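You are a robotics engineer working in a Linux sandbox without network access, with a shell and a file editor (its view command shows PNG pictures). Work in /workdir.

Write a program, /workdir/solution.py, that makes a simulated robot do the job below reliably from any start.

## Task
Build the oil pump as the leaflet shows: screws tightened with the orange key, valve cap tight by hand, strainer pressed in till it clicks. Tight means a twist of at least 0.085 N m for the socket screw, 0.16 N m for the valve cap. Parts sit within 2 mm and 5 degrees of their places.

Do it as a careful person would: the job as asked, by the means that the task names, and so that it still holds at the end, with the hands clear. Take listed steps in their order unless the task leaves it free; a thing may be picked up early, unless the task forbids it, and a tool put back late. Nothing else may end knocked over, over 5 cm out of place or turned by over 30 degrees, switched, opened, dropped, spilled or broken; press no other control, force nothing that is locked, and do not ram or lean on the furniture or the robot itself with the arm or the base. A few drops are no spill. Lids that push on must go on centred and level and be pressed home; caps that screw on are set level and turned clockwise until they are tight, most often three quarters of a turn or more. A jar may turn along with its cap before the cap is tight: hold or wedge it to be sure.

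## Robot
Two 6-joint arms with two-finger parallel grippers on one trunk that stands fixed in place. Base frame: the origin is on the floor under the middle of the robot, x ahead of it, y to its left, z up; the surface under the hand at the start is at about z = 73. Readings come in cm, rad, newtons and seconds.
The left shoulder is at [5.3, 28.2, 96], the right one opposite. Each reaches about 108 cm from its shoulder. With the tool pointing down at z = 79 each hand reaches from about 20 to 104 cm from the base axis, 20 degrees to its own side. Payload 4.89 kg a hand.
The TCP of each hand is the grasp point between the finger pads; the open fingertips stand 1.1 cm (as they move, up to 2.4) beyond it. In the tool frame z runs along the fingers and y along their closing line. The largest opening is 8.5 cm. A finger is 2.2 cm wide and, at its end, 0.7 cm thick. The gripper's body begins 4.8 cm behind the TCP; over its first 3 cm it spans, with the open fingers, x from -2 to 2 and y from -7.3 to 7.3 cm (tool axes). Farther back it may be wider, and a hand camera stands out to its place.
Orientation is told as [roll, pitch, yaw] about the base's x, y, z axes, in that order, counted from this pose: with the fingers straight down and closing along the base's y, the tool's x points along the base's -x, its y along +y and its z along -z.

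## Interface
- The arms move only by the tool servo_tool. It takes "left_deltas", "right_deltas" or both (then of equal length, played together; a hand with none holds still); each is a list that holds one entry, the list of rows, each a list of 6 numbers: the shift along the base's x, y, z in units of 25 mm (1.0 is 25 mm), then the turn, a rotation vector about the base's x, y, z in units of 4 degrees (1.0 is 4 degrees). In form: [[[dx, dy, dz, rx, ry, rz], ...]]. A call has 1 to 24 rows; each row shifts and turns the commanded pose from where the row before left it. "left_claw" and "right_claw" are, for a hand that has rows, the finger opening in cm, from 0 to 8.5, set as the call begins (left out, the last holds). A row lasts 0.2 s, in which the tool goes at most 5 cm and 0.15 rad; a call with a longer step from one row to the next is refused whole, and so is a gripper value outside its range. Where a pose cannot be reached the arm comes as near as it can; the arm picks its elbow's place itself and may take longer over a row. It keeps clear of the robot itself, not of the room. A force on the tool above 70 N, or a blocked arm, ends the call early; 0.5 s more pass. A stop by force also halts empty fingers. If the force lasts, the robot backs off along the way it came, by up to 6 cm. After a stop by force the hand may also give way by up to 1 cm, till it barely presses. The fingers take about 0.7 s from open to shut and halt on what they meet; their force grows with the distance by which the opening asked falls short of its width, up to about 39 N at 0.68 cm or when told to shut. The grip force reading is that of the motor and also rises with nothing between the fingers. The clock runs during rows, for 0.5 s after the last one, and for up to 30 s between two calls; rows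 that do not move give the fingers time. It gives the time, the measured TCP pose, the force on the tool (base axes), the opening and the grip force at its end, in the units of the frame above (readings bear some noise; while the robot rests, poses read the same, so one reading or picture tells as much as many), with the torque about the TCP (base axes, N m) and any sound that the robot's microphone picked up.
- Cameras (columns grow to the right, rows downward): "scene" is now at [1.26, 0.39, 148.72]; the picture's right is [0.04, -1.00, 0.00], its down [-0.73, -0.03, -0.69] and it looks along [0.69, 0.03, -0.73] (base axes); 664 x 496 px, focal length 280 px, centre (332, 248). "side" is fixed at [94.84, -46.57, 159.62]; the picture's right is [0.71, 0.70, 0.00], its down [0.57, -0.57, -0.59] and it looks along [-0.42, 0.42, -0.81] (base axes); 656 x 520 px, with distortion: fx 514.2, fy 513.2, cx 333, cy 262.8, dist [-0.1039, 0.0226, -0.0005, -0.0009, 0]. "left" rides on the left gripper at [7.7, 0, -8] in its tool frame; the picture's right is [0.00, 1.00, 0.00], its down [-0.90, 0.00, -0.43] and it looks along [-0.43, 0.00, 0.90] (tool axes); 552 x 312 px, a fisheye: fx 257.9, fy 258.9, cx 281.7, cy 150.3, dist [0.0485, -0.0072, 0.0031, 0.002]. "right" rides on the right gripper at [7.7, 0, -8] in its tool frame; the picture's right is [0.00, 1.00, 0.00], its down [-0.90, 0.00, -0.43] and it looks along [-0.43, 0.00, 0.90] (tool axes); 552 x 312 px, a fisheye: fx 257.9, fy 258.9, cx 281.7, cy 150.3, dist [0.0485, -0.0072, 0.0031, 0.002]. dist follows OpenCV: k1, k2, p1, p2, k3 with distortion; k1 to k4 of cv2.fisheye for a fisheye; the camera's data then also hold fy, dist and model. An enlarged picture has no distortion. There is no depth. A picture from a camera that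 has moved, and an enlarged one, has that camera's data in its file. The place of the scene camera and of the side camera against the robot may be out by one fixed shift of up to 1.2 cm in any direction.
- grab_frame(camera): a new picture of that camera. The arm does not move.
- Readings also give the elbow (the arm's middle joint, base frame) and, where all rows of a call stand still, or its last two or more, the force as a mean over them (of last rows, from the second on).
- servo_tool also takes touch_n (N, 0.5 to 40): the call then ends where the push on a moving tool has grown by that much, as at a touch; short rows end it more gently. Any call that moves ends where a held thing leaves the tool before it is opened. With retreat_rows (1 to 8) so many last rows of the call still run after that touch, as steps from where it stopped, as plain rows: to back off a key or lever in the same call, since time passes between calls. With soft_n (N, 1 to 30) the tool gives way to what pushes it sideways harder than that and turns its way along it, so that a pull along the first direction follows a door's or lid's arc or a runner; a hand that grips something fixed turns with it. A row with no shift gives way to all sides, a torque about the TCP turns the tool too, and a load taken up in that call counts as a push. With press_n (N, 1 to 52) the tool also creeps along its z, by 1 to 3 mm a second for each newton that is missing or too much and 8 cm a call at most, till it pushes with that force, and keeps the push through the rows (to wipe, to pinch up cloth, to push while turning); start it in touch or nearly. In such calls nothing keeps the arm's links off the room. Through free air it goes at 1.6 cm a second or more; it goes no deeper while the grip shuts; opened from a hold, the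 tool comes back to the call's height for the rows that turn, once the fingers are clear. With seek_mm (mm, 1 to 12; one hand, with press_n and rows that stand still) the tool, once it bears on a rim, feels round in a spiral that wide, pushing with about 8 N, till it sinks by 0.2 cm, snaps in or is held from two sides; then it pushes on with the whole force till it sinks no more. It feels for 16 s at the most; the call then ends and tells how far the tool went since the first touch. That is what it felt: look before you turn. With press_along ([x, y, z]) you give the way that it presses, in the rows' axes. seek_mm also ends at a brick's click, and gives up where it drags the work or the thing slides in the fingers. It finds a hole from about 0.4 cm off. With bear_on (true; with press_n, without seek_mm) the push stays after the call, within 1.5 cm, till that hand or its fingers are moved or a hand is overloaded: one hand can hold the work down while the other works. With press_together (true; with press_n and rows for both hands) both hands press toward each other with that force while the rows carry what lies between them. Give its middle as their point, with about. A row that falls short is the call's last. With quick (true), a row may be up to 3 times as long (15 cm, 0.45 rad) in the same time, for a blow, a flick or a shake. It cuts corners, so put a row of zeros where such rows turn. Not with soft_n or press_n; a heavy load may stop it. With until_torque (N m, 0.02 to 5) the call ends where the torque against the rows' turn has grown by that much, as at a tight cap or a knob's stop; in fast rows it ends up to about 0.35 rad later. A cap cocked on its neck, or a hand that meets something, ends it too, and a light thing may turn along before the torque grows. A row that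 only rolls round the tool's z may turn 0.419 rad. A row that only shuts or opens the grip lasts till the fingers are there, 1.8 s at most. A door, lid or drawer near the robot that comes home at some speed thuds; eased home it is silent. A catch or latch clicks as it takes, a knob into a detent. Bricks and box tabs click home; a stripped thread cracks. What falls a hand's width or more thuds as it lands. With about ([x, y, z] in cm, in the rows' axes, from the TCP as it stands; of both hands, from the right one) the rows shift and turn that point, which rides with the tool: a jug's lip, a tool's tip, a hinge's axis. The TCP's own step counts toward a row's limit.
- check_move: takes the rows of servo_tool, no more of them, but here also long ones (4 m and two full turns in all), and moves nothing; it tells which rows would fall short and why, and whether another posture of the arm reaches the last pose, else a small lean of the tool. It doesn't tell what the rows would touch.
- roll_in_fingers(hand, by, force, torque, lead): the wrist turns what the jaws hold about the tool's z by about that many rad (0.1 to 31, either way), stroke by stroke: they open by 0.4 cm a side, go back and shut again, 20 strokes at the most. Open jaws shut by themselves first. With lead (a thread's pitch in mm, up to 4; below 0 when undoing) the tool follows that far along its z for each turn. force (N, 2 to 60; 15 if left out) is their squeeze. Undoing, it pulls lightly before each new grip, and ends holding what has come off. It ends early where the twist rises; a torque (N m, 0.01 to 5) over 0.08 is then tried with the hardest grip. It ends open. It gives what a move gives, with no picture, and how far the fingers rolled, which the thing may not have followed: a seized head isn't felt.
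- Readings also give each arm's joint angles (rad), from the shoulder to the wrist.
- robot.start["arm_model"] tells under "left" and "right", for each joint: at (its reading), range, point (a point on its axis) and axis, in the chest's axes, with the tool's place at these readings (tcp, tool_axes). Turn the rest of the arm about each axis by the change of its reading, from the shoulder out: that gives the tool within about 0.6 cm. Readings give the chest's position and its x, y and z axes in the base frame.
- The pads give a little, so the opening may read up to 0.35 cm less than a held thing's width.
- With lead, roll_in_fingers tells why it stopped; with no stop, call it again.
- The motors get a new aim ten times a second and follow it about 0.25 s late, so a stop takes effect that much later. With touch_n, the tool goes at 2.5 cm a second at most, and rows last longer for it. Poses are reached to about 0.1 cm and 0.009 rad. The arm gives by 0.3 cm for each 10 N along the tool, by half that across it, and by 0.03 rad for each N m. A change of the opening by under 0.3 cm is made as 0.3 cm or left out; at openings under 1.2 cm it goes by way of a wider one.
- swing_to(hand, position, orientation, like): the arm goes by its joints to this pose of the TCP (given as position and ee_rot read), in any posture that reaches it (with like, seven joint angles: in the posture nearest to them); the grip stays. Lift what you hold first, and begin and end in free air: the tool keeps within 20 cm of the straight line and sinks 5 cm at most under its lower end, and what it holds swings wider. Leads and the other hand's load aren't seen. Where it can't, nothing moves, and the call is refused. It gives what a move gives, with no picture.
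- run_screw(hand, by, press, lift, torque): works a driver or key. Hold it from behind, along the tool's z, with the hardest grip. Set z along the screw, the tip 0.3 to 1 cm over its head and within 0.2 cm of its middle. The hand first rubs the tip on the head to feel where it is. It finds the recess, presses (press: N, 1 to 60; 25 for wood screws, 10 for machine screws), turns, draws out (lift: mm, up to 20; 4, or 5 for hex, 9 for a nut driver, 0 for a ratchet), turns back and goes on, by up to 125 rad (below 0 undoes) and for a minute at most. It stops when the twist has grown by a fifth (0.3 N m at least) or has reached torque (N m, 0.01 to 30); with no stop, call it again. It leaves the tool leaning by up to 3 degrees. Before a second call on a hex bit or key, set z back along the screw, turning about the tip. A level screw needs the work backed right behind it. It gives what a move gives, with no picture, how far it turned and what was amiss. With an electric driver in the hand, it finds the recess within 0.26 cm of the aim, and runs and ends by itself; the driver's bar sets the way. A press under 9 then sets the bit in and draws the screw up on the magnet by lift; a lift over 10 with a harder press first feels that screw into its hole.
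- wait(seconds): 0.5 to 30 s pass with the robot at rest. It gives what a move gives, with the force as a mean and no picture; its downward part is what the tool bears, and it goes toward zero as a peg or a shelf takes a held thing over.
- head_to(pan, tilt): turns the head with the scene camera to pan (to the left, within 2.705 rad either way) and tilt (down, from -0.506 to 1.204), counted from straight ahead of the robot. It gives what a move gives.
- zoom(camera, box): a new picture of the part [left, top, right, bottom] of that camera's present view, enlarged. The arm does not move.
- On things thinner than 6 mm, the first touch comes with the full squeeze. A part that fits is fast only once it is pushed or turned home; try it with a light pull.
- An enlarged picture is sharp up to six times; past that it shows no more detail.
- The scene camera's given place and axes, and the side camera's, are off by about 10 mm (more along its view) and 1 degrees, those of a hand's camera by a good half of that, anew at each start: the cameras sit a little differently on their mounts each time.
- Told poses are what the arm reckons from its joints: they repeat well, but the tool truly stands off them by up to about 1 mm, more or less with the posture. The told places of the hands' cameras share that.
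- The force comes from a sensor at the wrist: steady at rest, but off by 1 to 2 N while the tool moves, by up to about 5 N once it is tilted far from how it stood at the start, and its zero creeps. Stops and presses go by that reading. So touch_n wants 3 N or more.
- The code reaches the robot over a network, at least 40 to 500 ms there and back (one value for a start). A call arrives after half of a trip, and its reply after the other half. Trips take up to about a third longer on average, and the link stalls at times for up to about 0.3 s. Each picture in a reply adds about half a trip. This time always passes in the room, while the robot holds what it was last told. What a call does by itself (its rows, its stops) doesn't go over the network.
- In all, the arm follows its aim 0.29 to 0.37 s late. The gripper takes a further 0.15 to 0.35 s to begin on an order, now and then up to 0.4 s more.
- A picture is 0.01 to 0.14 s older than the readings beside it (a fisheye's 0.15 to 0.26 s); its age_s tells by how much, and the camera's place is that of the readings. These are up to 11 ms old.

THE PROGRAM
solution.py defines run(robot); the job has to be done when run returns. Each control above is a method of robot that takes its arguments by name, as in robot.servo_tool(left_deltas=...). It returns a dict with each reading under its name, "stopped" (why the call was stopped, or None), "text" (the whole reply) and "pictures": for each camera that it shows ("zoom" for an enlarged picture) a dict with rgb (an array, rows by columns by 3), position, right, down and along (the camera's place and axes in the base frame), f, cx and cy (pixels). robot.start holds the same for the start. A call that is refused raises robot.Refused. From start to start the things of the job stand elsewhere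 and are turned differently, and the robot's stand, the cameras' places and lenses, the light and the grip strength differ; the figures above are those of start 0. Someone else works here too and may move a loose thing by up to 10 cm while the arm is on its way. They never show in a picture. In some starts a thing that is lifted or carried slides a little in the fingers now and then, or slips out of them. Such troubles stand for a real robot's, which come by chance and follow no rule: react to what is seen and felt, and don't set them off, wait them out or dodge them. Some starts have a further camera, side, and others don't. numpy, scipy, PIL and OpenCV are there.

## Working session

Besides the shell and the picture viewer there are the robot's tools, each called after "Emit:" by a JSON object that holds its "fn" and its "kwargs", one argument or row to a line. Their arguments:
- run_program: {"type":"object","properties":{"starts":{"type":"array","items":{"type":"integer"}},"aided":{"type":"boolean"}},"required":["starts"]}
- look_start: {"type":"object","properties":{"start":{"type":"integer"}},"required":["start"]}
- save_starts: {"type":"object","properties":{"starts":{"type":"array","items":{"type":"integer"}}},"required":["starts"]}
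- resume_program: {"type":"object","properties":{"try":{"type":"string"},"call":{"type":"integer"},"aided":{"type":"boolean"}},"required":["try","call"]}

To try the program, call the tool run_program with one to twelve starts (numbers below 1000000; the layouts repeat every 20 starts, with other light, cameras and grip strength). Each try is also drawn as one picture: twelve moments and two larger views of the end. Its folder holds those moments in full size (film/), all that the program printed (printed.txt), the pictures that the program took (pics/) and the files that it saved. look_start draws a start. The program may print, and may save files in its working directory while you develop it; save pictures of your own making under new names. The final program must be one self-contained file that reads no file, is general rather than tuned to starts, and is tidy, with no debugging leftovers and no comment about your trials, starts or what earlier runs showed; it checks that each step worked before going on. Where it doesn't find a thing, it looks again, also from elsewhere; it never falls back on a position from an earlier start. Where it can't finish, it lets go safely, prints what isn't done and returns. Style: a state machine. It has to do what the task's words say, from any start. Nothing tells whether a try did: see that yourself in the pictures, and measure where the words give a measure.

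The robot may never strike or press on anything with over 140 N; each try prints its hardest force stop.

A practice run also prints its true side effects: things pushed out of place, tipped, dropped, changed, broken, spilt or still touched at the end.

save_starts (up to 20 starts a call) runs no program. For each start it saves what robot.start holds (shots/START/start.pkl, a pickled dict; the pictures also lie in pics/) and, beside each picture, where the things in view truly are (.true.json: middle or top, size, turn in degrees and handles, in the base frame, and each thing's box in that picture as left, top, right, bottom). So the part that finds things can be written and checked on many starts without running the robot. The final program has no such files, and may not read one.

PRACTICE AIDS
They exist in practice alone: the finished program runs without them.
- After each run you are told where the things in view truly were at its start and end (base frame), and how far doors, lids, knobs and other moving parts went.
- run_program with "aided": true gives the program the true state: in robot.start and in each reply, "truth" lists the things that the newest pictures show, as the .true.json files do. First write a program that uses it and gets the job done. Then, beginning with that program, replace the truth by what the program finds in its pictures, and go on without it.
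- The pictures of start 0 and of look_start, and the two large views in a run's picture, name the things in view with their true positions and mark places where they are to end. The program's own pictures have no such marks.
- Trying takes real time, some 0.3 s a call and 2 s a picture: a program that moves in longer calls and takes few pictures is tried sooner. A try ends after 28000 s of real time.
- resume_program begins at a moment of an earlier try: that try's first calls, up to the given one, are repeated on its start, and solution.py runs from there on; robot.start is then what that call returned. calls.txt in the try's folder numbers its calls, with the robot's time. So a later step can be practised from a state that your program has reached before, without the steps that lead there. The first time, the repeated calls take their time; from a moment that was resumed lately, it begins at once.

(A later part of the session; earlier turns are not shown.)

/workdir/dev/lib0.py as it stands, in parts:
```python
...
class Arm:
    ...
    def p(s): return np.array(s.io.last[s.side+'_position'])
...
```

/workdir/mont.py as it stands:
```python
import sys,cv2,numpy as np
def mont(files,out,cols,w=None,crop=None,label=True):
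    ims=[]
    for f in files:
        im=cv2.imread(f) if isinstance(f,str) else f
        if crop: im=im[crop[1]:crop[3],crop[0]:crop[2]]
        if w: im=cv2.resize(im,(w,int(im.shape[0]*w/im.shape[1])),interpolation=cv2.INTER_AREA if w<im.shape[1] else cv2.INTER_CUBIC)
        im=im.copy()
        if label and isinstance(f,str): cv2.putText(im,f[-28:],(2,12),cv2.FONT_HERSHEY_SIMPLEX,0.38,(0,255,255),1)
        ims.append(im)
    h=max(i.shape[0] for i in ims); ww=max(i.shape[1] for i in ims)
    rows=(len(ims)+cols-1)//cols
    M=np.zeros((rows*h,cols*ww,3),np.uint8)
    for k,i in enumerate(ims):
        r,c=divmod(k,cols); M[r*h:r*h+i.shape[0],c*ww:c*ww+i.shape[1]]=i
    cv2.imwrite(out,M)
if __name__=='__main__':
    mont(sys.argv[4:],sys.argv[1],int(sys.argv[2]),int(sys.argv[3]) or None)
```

```bash
cd /workdir; ls runs; head -c 5000 runs/*3_start0/printed.txt
```

```text
002_start0
003_start0
003_start17
<class 'list'> [{'name': 'oil pump', 'centre': [67.0, -1.5, 76.0], 'size': [18.0, 11.0, 6.0], 'yaw': -90.0, 'tilt': 0, 'foot_top_z': [73.0, 79.0]}, {'name': 'long-shafted pump gear', 'centre': [62.6, 21.2, 77.1], 'size': [3.5, 3.4, 6.4], 'yaw': 131.0, 'tilt': 0, 'foot_top_z': [73.9, 80.3]}, {'name': 'short-shafted
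servo_tool 0.77s stopped: None
['stopped', 'text', 'clock', 'left_position', 'left_ee_rot', 'left_wrist_force', 'left_moment', 'left_width', 'left_finger_force', 'left_joint angles', 'left_elbow', 'right_position', 'right_ee_rot', 'right_wrist_force', 'right_moment', 'right_width', 'right_finger_force', 'right_joint angles', 'right_elbow', "right joints allow a turn about the tool's z of", 'chest position', 'chest axes', 'head pan, tilt', 'truth', 'pictures'] [] clock: 1.2
left_position: [66.76, 25.43, 99.21]
left_ee_rot: [-0.002, -0.002, 0.002]
left_wrist_force: [0.5, -0.3, -0.5]
left_moment: [0.05, 0.07, 0.0]
left_width: 8.53
left_finger_force: 0.1
left_joint angles: [0.051, 0.344, 0.0, 1.555, 1.901, 1.569, 0.054]
left_elbow: [20.3, 40.59, 136.0]
right_position: [50.02, -34.98, 99.96]
right_ee_rot: [0.002, -0.002, 0.0]
right_wrist_force: [0.1, 0.0, 0.1]
right_moment: [-0.02, 0.05, 0.01]
right_width: 8.53
right_finger_force: 0.0
right_joint angles: [-0.148, -0.096, 0.0, 2.037, 1.941, 1.569, -0.148]
right_elbow: [2.11, -40.72, 138.31]
right joints allow a turn about the tool's z of: [3.142, -2.793]
chest position: [-0.01, -0.02, 96.01]
chest axes: [[1.0, -0.0001, 0.0001], [0.0001, 1.0, 0.0], [-0.0001, 0.0, 1.0]]
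head pan, tilt: [0.038, 0.813]
servo_tool 0.98s stopped: None
servo_tool 1.66s stopped: None
zoom 1.12s stopped: None
[70.81 -1.54 89.14] [-0.002, -0.002, 0.002] [0.419, 0.78, 0.0, 1.127, 1.908, 1.571, 0.421]
servo_tool 1.39s stopped: None
zoom 0.85s stopped: None
[69.08 -4.72 89.13] [0.0, 0.005, -1.004] [0.466, 0.794, 0.0, 1.1, 1.888, 1.574, -0.536]
servo_tool 2.19s stopped: None
zoom 1.00s stopped: None
[69.1   1.66 89.16] [0.0, 0.003, 1.003] [0.387, 0.703, 0.0, 1.262, 1.963, 1.567, 1.391]
servo_tool 2.66s stopped: None
servo_tool 0.85s stopped: None
zoom 0.88s stopped: None
[65.46 -5.07 89.09] [0.0, 0.002, -2.004] [0.492, 0.726, 0.0, 1.223, 1.95, 1.573, -1.511]
servo_tool 1.68s stopped: None
zoom 0.91s stopped: None
[65.39 -0.55 89.12] [-0.004, -0.007, 2.782] [0.438, 0.667, 0.0, 1.326, 1.984, 1.574, -3.063]
servo_tool 0.73s stopped: None
zoom 1.01s stopped: None
zoom 0.86s stopped: None
zoom 0.90s stopped: None
zoom 0.87s stopped: None
zoom 0.88s stopped: None
zoom 0.86s stopped: None
servo_tool 0.64s stopped: None
zoom 0.89s stopped: None
servo_tool 0.85s stopped: None
servo_tool 0.62s stopped: None
zoom 0.86s stopped: None
servo_tool 0.73s stopped: None
zoom 0.97s stopped: None
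servo_tool 2.65s stopped: None
zoom 0.87s stopped: None
servo_tool 2.08s stopped: None
zoom 1.04s stopped: None
servo_tool 1.00s stopped: None
zoom 0.86s stopped: None
servo_tool 1.57s stopped: stopped in row 7 (left hand): the arm was blocked (forearm on something outside); the commanded pose is now the measured one
zoom 0.79s stopped: None
servo_tool 1.46s stopped: None
zoom 0.92s stopped: None
servo_tool 1.28s stopped: None
zoom 0.82s stopped: None
servo_tool 2.05s stopped: None
zoom 0.90s stopped: None
servo_tool 1.60s stopped: None
zoom 0.75s stopped: None
servo_tool 1.52s stopped: None
zoom 0.93s stopped: None
servo_tool 1.56s stopped: None
zoom 0.79s stopped: None
servo_tool 2.33s stopped: None
zoom 0.91s stopped: None
servo_tool 1.38s stopped: None
zoom 0.75s stopped: None
servo_tool 1.47s stopped: None
zoom 0.89s stopped: None
servo_tool 1.59s stopped: None
zoom 0.83s stopped: None
servo_tool 0.98s stopped: None
zoom 0.91s stopped: None
servo_tool 1.51s stopped: stopped in row 11 (left hand): the arm was blocked; the commanded pose is now the measured one
zoom 0.90s stopped: None
servo_tool 1.48s stopped: None
servo_tool 1.04s stopped: None
8.5 8.53
zoom 0.76s stopped: None
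servo_tool 1.27s stopped: None
6 6.03
zoom 0.77s stopped: None
servo_tool 1.21s stopped: None
4 4.05
zoom 0.88s stopped: None
servo_tool 1.10s stopped: None
2 2.04
zoom 0.77s stopped: None
servo_tool 1.28s stopped: None
1 1.04
zoom 0.80s stopped: None
servo_tool 1.43s stopped: None
0 0.0
zoom 0.81s stopped: None
servo_tool 2.36s stopped: None
zoom 0.92s stopped: None
servo_tool 1.19s stopped: None
zoom 0.81s stopped: None
servo_tool 1.84s stopped: None
zoom 0.92s stopped: None
servo_tool 1.97s stopped: None
zoom 0.73s stopped: None
servo_tool 1.17s stopped: None
zoom 0.73s stopped: None
servo_tool 2.03s stopped: None
zoom 0.92s stopped: None
servo_tool 1.78s stopped: None
zoom 0.69s stopped: None
servo_tool 1.14s stopped: None
zoom 0.74s stopped: None
servo_tool 1.79s stopped: None
zoom 0.97s stopped: None
servo_tool 1.75s stopped: None
zoom 0.74s stopped: None
servo_tool 1.34s stopped: None
zoom 0.77s stopped: None
servo_tool 1.87s stopped: None
zoom 0.95s stopped: None
```

```bash
cd /workdir; cat > dev/ld.py <<'E'
import pickle,cv2,numpy as np,sys
sys.path.insert(0,'/workdir')
from mont import mont
def load(d,name='shots.pkl'):
    S=pickle.load(open(f'/workdir/runs/{d}/{name}','rb'))
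    for s in S:
        s['bgr']=cv2.imdecode(s['png'],1); s['rgb']=s['bgr'][...,::-1].copy()
    return S
def gam(im,g=0.7): return (255*(im/255.)**g).astype(np.uint8)
E
cd dev; python3 -c "
from ld import *
S=load('003_start0')
for i,s in enumerate(S):
    if s['tag'] in('short','strainer'): print(i,s['tag'],s['p'],s['q'],s['f'])
mont([gam(s['bgr']) for s in S[:12]],'../v/a.png',4,400)
mont([gam(s['bgr']) for s in S[12:36]],'../v/b.png',6,280)
"
```

```text
15 short [73.34 40.98 86.16] [-0.173, 0.66, 0.0, 1.381, 1.847, 1.606, -0.168] 1470.9
16 short [63.38 40.83 84.49] [-0.255, 0.361, 0.0, 2.161, 2.864, 1.48, -0.239] 1519.3
17 short [65.03 43.06 84.47] [-0.367, 0.386, 0.0, 2.066, 2.658, 1.286, -0.942] 1480.3
27 strainer [82.12 35.09 87.45] [-0.08, 0.871, 0.0, 0.963, 1.632, 1.587, -0.079] 1469.0
28 strainer [72.13 35.05 85.78] [-0.112, 0.494, 0.0, 1.887, 2.733, 1.532, -0.105] 1519.3
29 strainer [75.05 39.04 85.71] [-0.276, 0.576, 0.0, 1.649, 2.286, 1.225, -1.412] 1497.6
```

View /workdir/v/a.png

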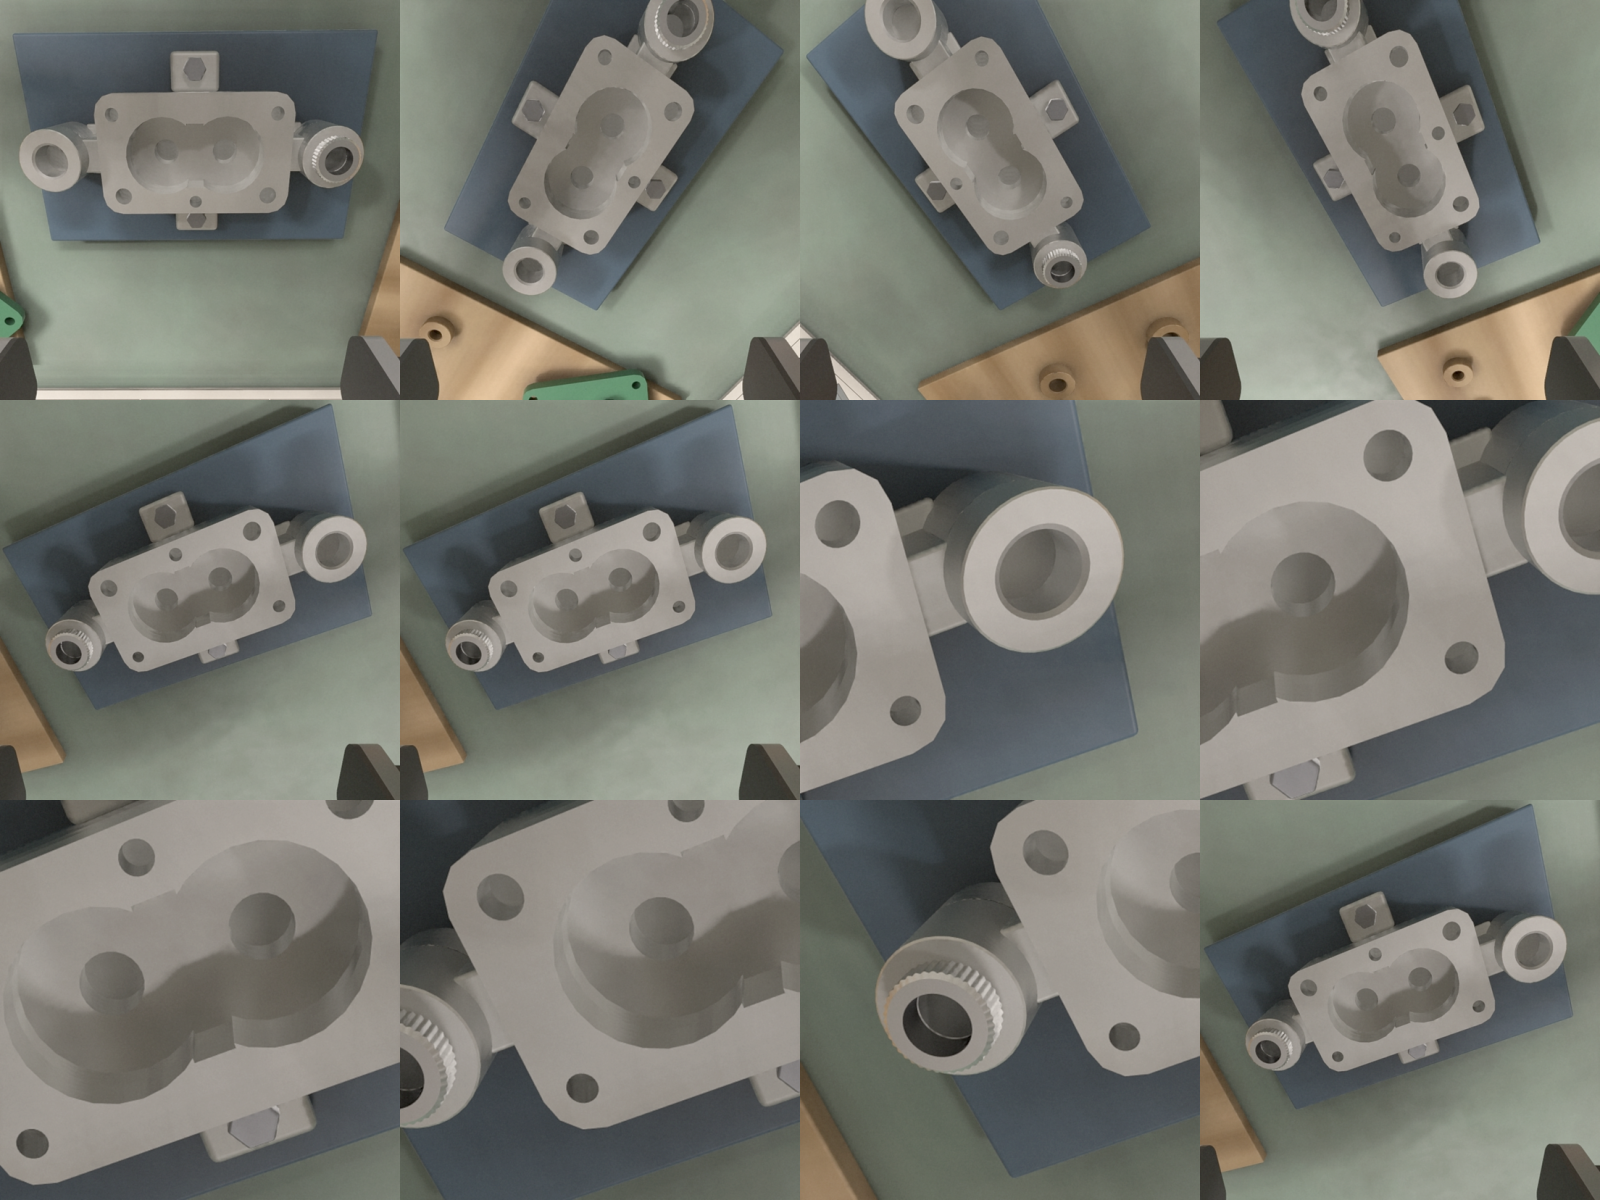

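View /workdir/v/b.png

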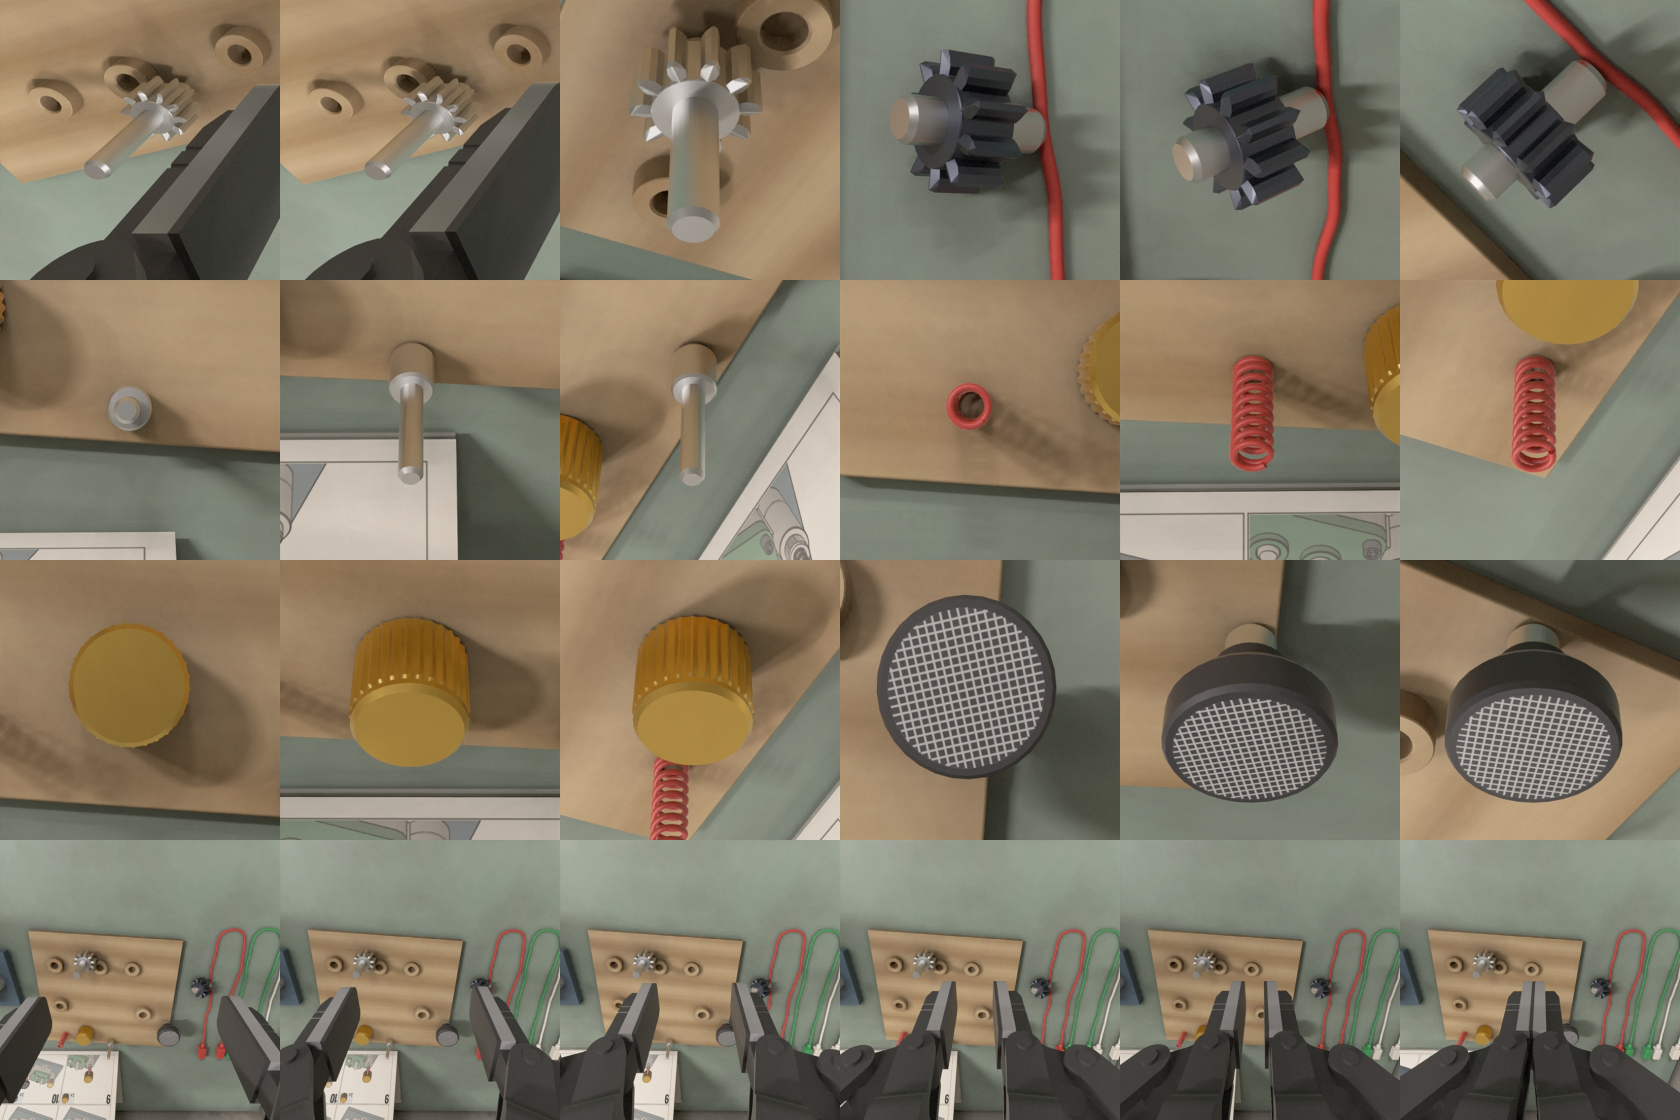

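```bash
cd /workdir/dev; python3 -c "
from ld import *
S=load('003_start0'); T=load('003_start17')
mont([gam(s['bgr']) for s in S[36:48]+T[12:18]+T[27:30]+T[36:39]],'../v/a.png',6,280)
"
```

```text
(no output)
```

View /workdir/v/a.png

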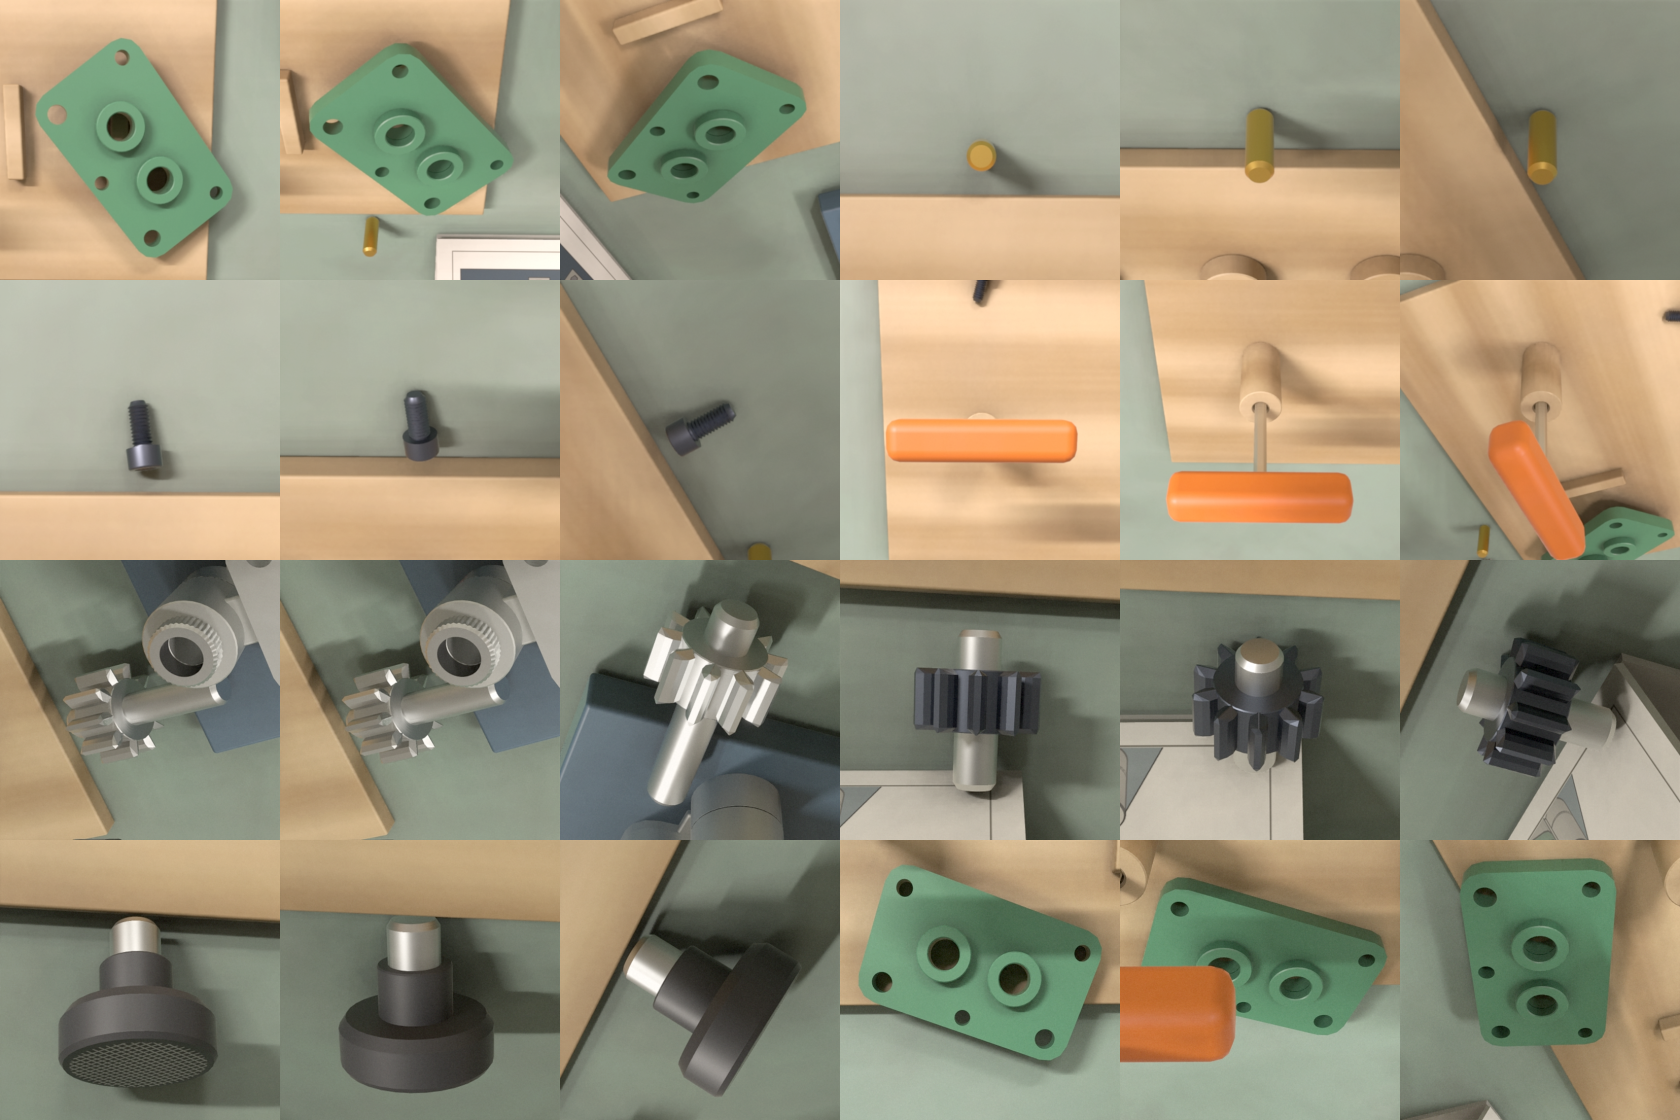

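```bash
cd /workdir/dev; cat > ortho.py <<'E'
import pickle,cv2,numpy as np
from ld import *
def proj(p,X):
    d=X-p['position']; x=d@p['right']; y=d@p['down']; z=d@p['along']
    if p.get('model')=='fisheye':
        r=np.hypot(x,y); t=np.arctan2(r,z); k=p['dist']; td=t*(1+k[0]*t**2+k[1]*t**4+k[2]*t**6+k[3]*t**8)
        return p['cx']+p['f']*td*x/r,p['cy']+p['fy']*td*y/r
    x=x/z;y=y/z
    if p.get('model')=='radial':
        r2=x*x+y*y; k=p['dist']; s=1+k[0]*r2+k[1]*r2*r2; x=x*s;y=y*s
    return p['cx']+p['f']*x,p['cy']+p['f']*y
def ortho(p,z=73,x0=10,x1=130,y0=-90,y1=90,s=4):
    xs=np.arange(x1,x0,-1/s); ys=np.arange(y1,y0,-1/s)
    X=np.stack(list(np.meshgrid(xs,ys,indexing='ij'))+[np.full((len(xs),len(ys)),z)],-1)
    u,v=proj(p,X); im=cv2.remap(p['rgb'][...,::-1],u.astype('f4'),v.astype('f4'),cv2.INTER_LINEAR)
    im=gam(im)
    for x in range(20,x1,20): cv2.line(im,(0,int((x1-x)*s)),(im.shape[1],int((x1-x)*s)),(0,255,255),1); cv2.putText(im,str(x),(0,int((x1-x)*s)),0,.4,(0,255,255))
    for y in range(-80,y1,20): cv2.line(im,(int((y1-y)*s),0),(int((y1-y)*s),im.shape[0]),(0,255,255),1); cv2.putText(im,str(y),(int((y1-y)*s),10),0,.4,(0,255,255))
    return im
if __name__=='__main__':
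    ims=[]
    for s in (0,16):
        st=pickle.load(open(f'../shots/{s}/start.pkl','rb'))
        ims+=[ortho(st['pictures']['scene']),ortho(st['pictures']['side'])]
    mont(ims,'../v/a.png',2)
E
python3 ortho.py
```

```text
(no output)
```

View /workdir/v/a.png

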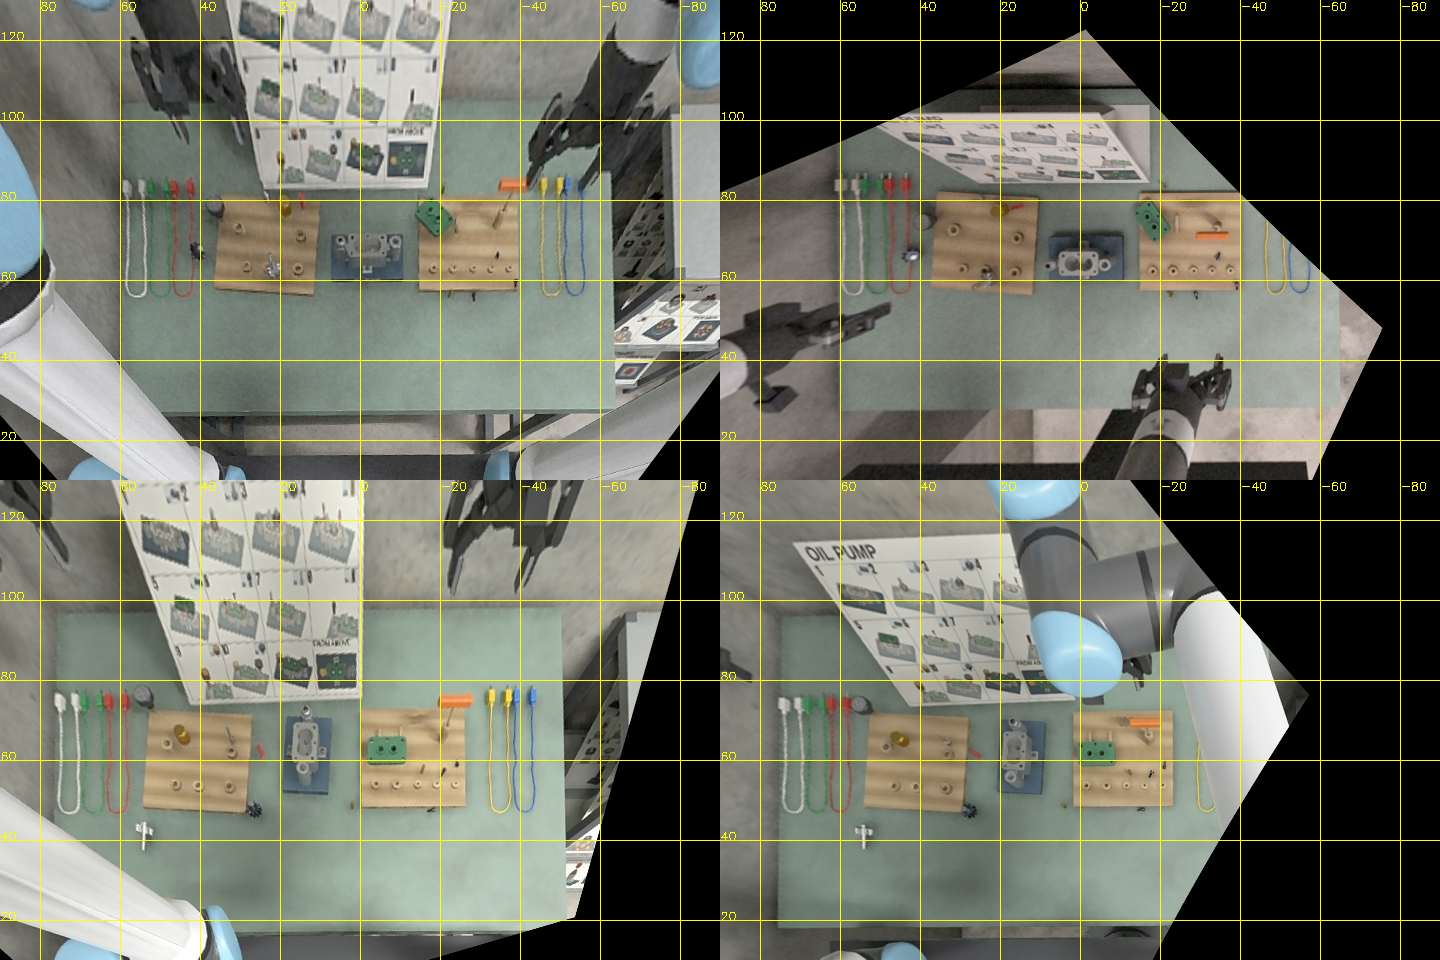

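```bash
cd /workdir/dev; cat > m1.py <<'E'
from ld import *
from ortho import proj
S=load('003_start0')
def rect(p,z,c=(67,-1.5),s=60,w=19,h=12):
    a=np.arange(-w/2,w/2,1/s); b=np.arange(h/2,-h/2,-1/s)
    A,B=np.meshgrid(a,b)
    X=np.stack([c[0]+B,c[1]-A,np.full(A.shape,z)],-1)
    u,v=proj(p,X); return cv2.remap(p['bgr'],u.astype('f4'),v.astype('f4'),cv2.INTER_CUBIC)
ims=[]
im=gam(rect(S[0],77.4))
for x in range(-9,10): cv2.line(im,(int((x+9.5)*60),0),(int((x+9.5)*60),10),(0,255,255),1); cv2.putText(im,str(x),(int((x+9.5)*60),22),0,.4,(0,255,255))
for y in range(-5,6): cv2.putText(im,'-'+str(y),(0,int((6-y)*60)+4),0,.4,(0,255,255))
T=load('003_start17')
mont([im,gam(T[11]['bgr'])],'../v/a.png',2)
E
python3 m1.py
```

```text
(no output)
```

View /workdir/v/a.png

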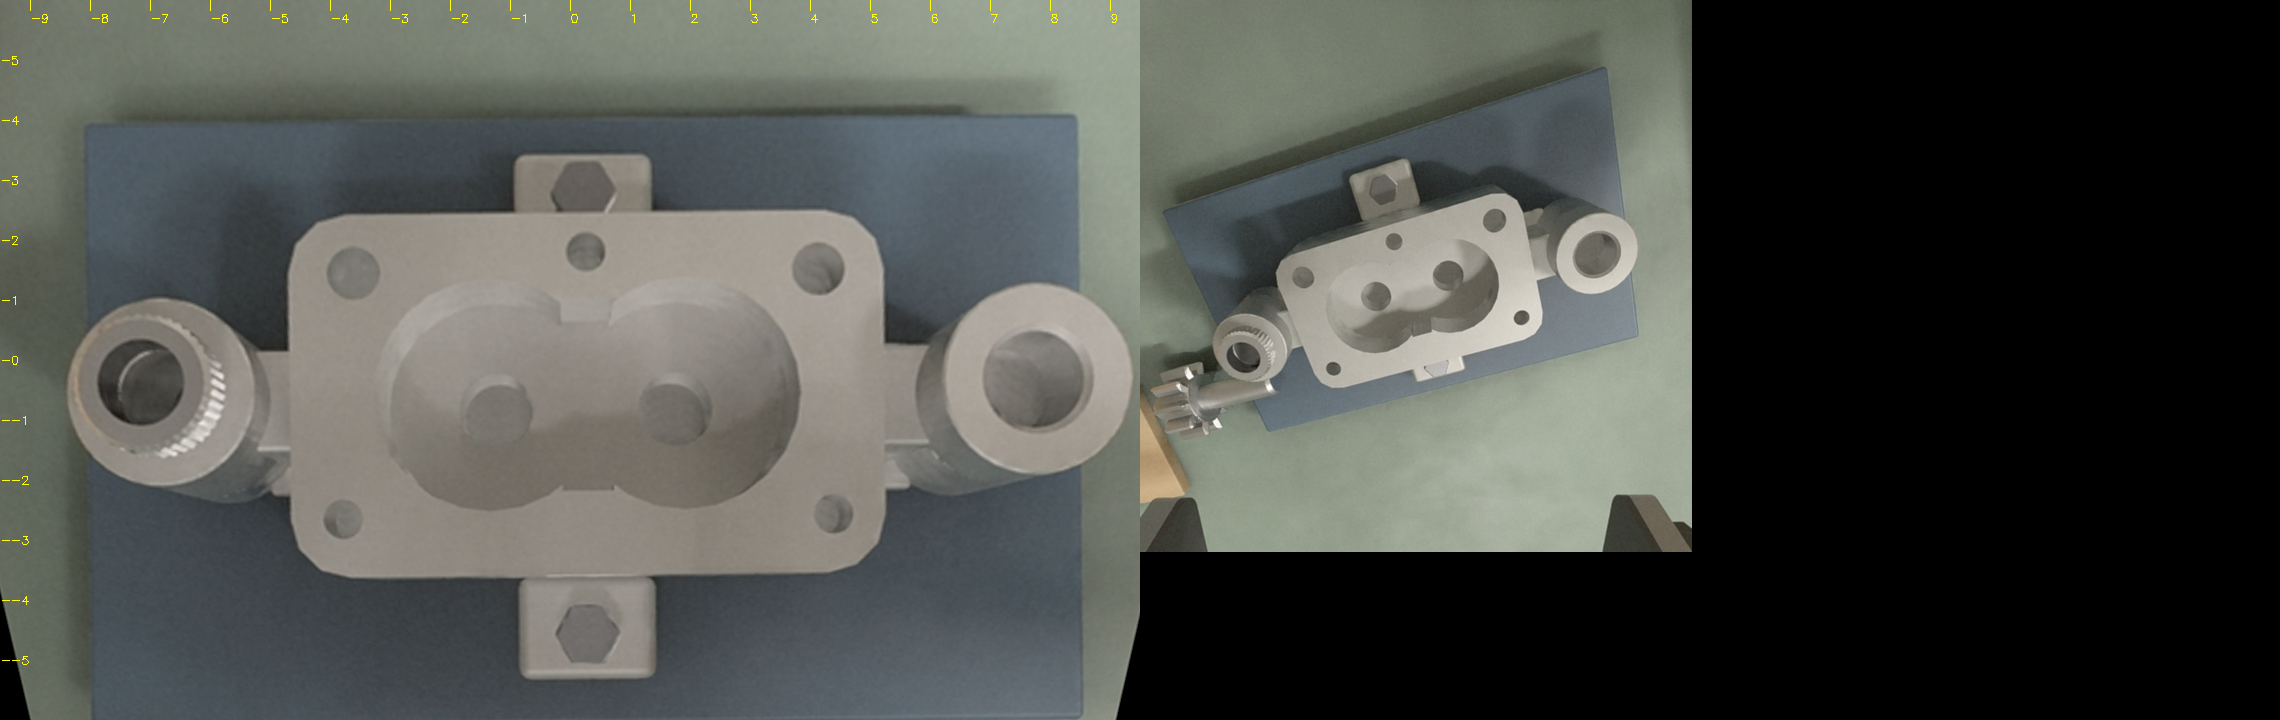

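```bash
cd /workdir/dev; cat > fitdim.py <<'E'
from ld import *
from scipy.optimize import least_squares
from scipy.spatial.transform import Rotation as Rot
def rv(v): return Rot.from_rotvec(np.asarray(v,float)).as_matrix()
def prep(s):
    s['Rc']=np.array([s['right'],s['down'],s['along']]).T
    u,_,vt=np.linalg.svd(s['Rc']); s['Rc']=u@vt
    s['img']=cv2.GaussianBlur(np.sqrt(s['rgb'].astype('f4')/255),(0,0),0.8)
def campose(s,he): return s['Rc']@rv(he[3:]),s['position']+s['Rc']@he[:3]
def proj(s,he,X):
    R,t=campose(s,he); c=(X-t)@R
    return c[:,:2]/c[:,2:]*s['f']+[s['cx']-.5,s['cy']-.5]
def search(s,u,n,reach):
    k=np.arange(-reach-1,reach+2); t=n[:,::-1]*[1,-1]; pr=0
    for o in (-2,-1,0,1,2):
        P=(u[:,None]+n[:,None]*k[None,:,None]+o*t[:,None]).astype('f4')
        pr=pr+cv2.remap(s['img'],P[...,0],P[...,1],cv2.INTER_LINEAR,borderMode=cv2.BORDER_REPLICATE)/5
    g=np.linalg.norm(pr[:,2:]-pr[:,:-2],axis=2)/2
    pk=(g[:,1:-1]>=g[:,:-2])&(g[:,1:-1]>g[:,2:])
    kk=k[2:-2]
    sc=pk*np.minimum(g[:,1:-1],.05)*np.exp(-.5*(kk/(reach*.6))**2)
    j=sc.argmax(1); i=np.arange(len(u))
    a,b,c=g[i,j],g[i,j+1],g[i,j+2]
    d=kk[j]+np.clip(.5*(a-c)/np.minimum(a-2*b+c,-1e-9),-.5,.5)
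    h,w=s['img'].shape[:2]
    ok=(sc[i,j]>0)&(b>.005)&(u[:,0]>3)&(u[:,0]<w-4)&(u[:,1]>3)&(u[:,1]<h-4)
    return d,ok
def circ(c,r,z,a0=0,a1=360,n=24):
    a=np.radians(a0+(a1-a0)*(np.arange(n)+.5)/n)
    return np.c_[c[0]+r*np.cos(a),c[1]+r*np.sin(a),np.full(n,z)],np.c_[-np.sin(a),np.cos(a),0*a]
def line(p,q,n=16):
    p=np.array(p,float);q=np.array(q,float)
    return p+(q-p)*((np.arange(n)+.5)/n)[:,None],np.tile((q-p)/np.linalg.norm(q-p),(n,1))
def run(views,fun,P,stages,draw=None,prior={}):
    "fun(P,s)->(he,X,T,vis)"
    for reach,free in stages:
        M=[]
        for s in views:
            he,X,T,vis=fun(P,s,True); u=proj(s,he,X); t=proj(s,he,X+.01*T)-u; t/=np.linalg.norm(t,axis=1)[:,None]+1e-12
            n=t[:,::-1]*[1,-1]; d,ok=search(s,u,n,reach); ok&=vis
            M.append((ok,(u+d[:,None]*n)[ok],n[ok]))
        def res(x):
            Q=dict(P); Q.update(zip(free,x)); out=[]
            for s,(ok,q,n) in zip(views,M):
                he,X,T,_=fun(Q,s,False); out.append(((proj(s,he,X[ok])-q)*n).sum(1))
            out.append([(Q[k]-m)/sd for k,(m,sd) in prior.items()])
            return np.concatenate(out)
        r=least_squares(res,[P[k] for k in free],loss='cauchy',f_scale=max(.5,reach/5),max_nfev=12,x_scale='jac')
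        P.update(zip(free,r.x))
    print('n',len(r.fun),'med',np.median(abs(r.fun)).round(3),'inl',(abs(r.fun)<1).mean().round(2))
    if draw:
        ims=[]
        for s in views:
            he,X,T,vis=fun(P,s,True); im=gam(s['bgr'])
            for u in proj(s,he,X)[vis]: cv2.circle(im,(int(u[0]*16),int(u[1]*16)),18,(255,0,255),-1,cv2.LINE_AA,4)
            ims.append(im)
        mont([ims[i] for i in draw[1]],draw[0],draw[2],draw[3])
    return P
E
cat > m2.py <<'E'
from fitdim import *
import json
out={}
for run_,c,yaw in (('003_start0',(67,-1.5),-90),('003_start17',(57,8.5),-90)):
    S=load(run_)[:12]
    for s in S: prep(s)
    P=dict(x=c[0],y=c[1],z=73,yaw=np.radians(yaw),rx=0,ry=0,h0=0,h1=0,h2=0,h3=0,h4=0,h5=0,L=4.8,W=2.95,top=4.8,px=3.75,py=1.95,pr=.43,sx=3.95,sy=2.0,sr=.32,my=2.25,gx=1.5,pock=1.85,
      bz=1.2,bx=9,by=5.5,tx=6.7,tz=6.0,tr=1.5,tb=.85,vx=6.6,vz=6.0,vb=.67,vsz=5.2,vr=1.5,fz=3.1,gr=.58)
    def fun(P,s,v):
        g=type('g',(),P); E=[]
        E+=[line((-3.8,k*g.W,g.top),(3.8,k*g.W,g.top),24) for k in(-1,1)]+[line((k*g.L,-2,g.top),(k*g.L,2,g.top)) for k in(-1,1)]
        for k in(-1,1):
            E+=[circ((k*g.px,g.py),g.pr,g.top),circ((k*g.sx,-g.sy),g.sr,g.top),circ((k*g.gx,0),g.pock,g.top,90-90*k-110,90-90*k+110)]
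        E+=[circ((0,g.my),g.sr,g.top)]
        if P.get('all'):
            E+=[line((-8.5,k*g.by,g.bz),(8.5,k*g.by,g.bz),24) for k in(-1,1)]+[line((k*g.bx,j*3,g.bz),(k*g.bx,j*5,g.bz),6) for k in(-1,1) for j in (-1,1)]
            E+=[circ((g.tx,0),g.tr,g.tz),circ((g.tx,0),g.tb,g.tz),circ((-g.vx,0),g.vb,g.vz),circ((-g.vx,0),g.vr,g.vsz)]
            E+=[circ((k*g.gx,0),g.gr,g.fz) for k in(-1,1)]
        X=np.vstack([e[0] for e in E]);T=np.vstack([e[1] for e in E])
        R=rv([g.rx,g.ry,0])@rv([0,0,g.yaw])
        return np.array([P['h%d'%i] for i in range(6)]),X@R.T+[g.x,g.y,g.z],T@R.T,np.ones(len(X),bool)
    he=['h%d'%i for i in range(6)]; pr={k:(0,.5 if i<3 else .01) for i,k in enumerate(he)}
    pr.update(x=(c[0],.3),y=(c[1],.3))
    V=[S[i] for i in (0,1,2,3,4,11)]
    dims='L W top px py pr sx sy sr my gx pock'.split()
    P=run(V,fun,P,[(30,he+['yaw']),(20,he+['yaw']),(14,he+['yaw','top','x','y']),(10,he+['yaw','x','y']+dims),(6,he+['yaw','x','y']+dims)],prior=pr)
    P['all']=1
    d2='bz bx by tx tz tr tb vx vz vb vsz vr fz gr'.split()
    P=run(V,fun,P,[(14,d2),(10,d2),(6,d2)],prior=pr)
    P=run(S,fun,P,[(8,he+['yaw','x','y']+dims+d2),(4,he+['yaw','x','y']+dims+d2)],('../v/a.png',[0,2,6,9,10,11],3,500),prior=pr)
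    print({k:round(float(v),3) for k,v in P.items()})
    out[run_]={k:float(v) for k,v in P.items()}
json.dump(out,open('he.json','w'))
E
time python3 m2.py
```

```text
n 763 med 1.026 inl 0.5
n 1783 med 1.291 inl 0.44
n 2336 med 0.85 inl 0.56
{'x': 67.027, 'y': -1.443, 'z': 73.0, 'yaw': -1.572, 'rx': 0.0, 'ry': 0.0, 'h0': -0.374, 'h1': 0.87, 'h2': -0.611, 'h3': 0.003, 'h4': 0.018, 'h5': 0.013, 'L': 4.427, 'W': 2.709, 'top': 7.368, 'px': 3.619, 'py': 1.87, 'pr': 0.296, 'sx': 3.655, 'sy': 1.743, 'sr': 0.308, 'my': 2.211, 'gx': 1.592, 'pock': 1.573, 'bz': 1.416, 'bx': 9.842, 'by': 6.057, 'tx': 7.092, 'tz': 5.851, 'tr': 1.556, 'tb': 0.915, 'vx': 6.796, 'vz': 6.682, 'vb': 0.78, 'vsz': 5.68, 'vr': 1.439, 'fz': 2.872, 'gr': 0.588, 'all': 1.0}
n 1488 med 0.104 inl 0.99
n 2750 med 0.147 inl 0.95
n 4101 med 0.198 inl 0.97
{'x': 56.995, 'y': 8.477, 'z': 73.0, 'yaw': -1.561, 'rx': 0.0, 'ry': 0.0, 'h0': 0.15, 'h1': -0.642, 'h2': 1.121, 'h3': 0.002, 'h4': 0.001, 'h5': -0.002, 'L': 4.675, 'W': 2.849, 'top': 3.522, 'px': 3.654, 'py': 1.928, 'pr': 0.411, 'sx': 3.856, 'sy': 1.928, 'sr': 0.302, 'my': 2.231, 'gx': 1.534, 'pock': 1.815, 'bz': 0.305, 'bx': 9.151, 'by': 5.603, 'tx': 6.694, 'tz': 4.552, 'tr': 1.388, 'tb': 0.823, 'vx': 6.498, 'vz': 4.938, 'vb': 0.624, 'vsz': 4.08, 'vr': 1.424, 'fz': 1.861, 'gr': 0.622, 'all': 1.0}
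real	0m15.807s
user	0m24.412s
sys	0m0.228s
```

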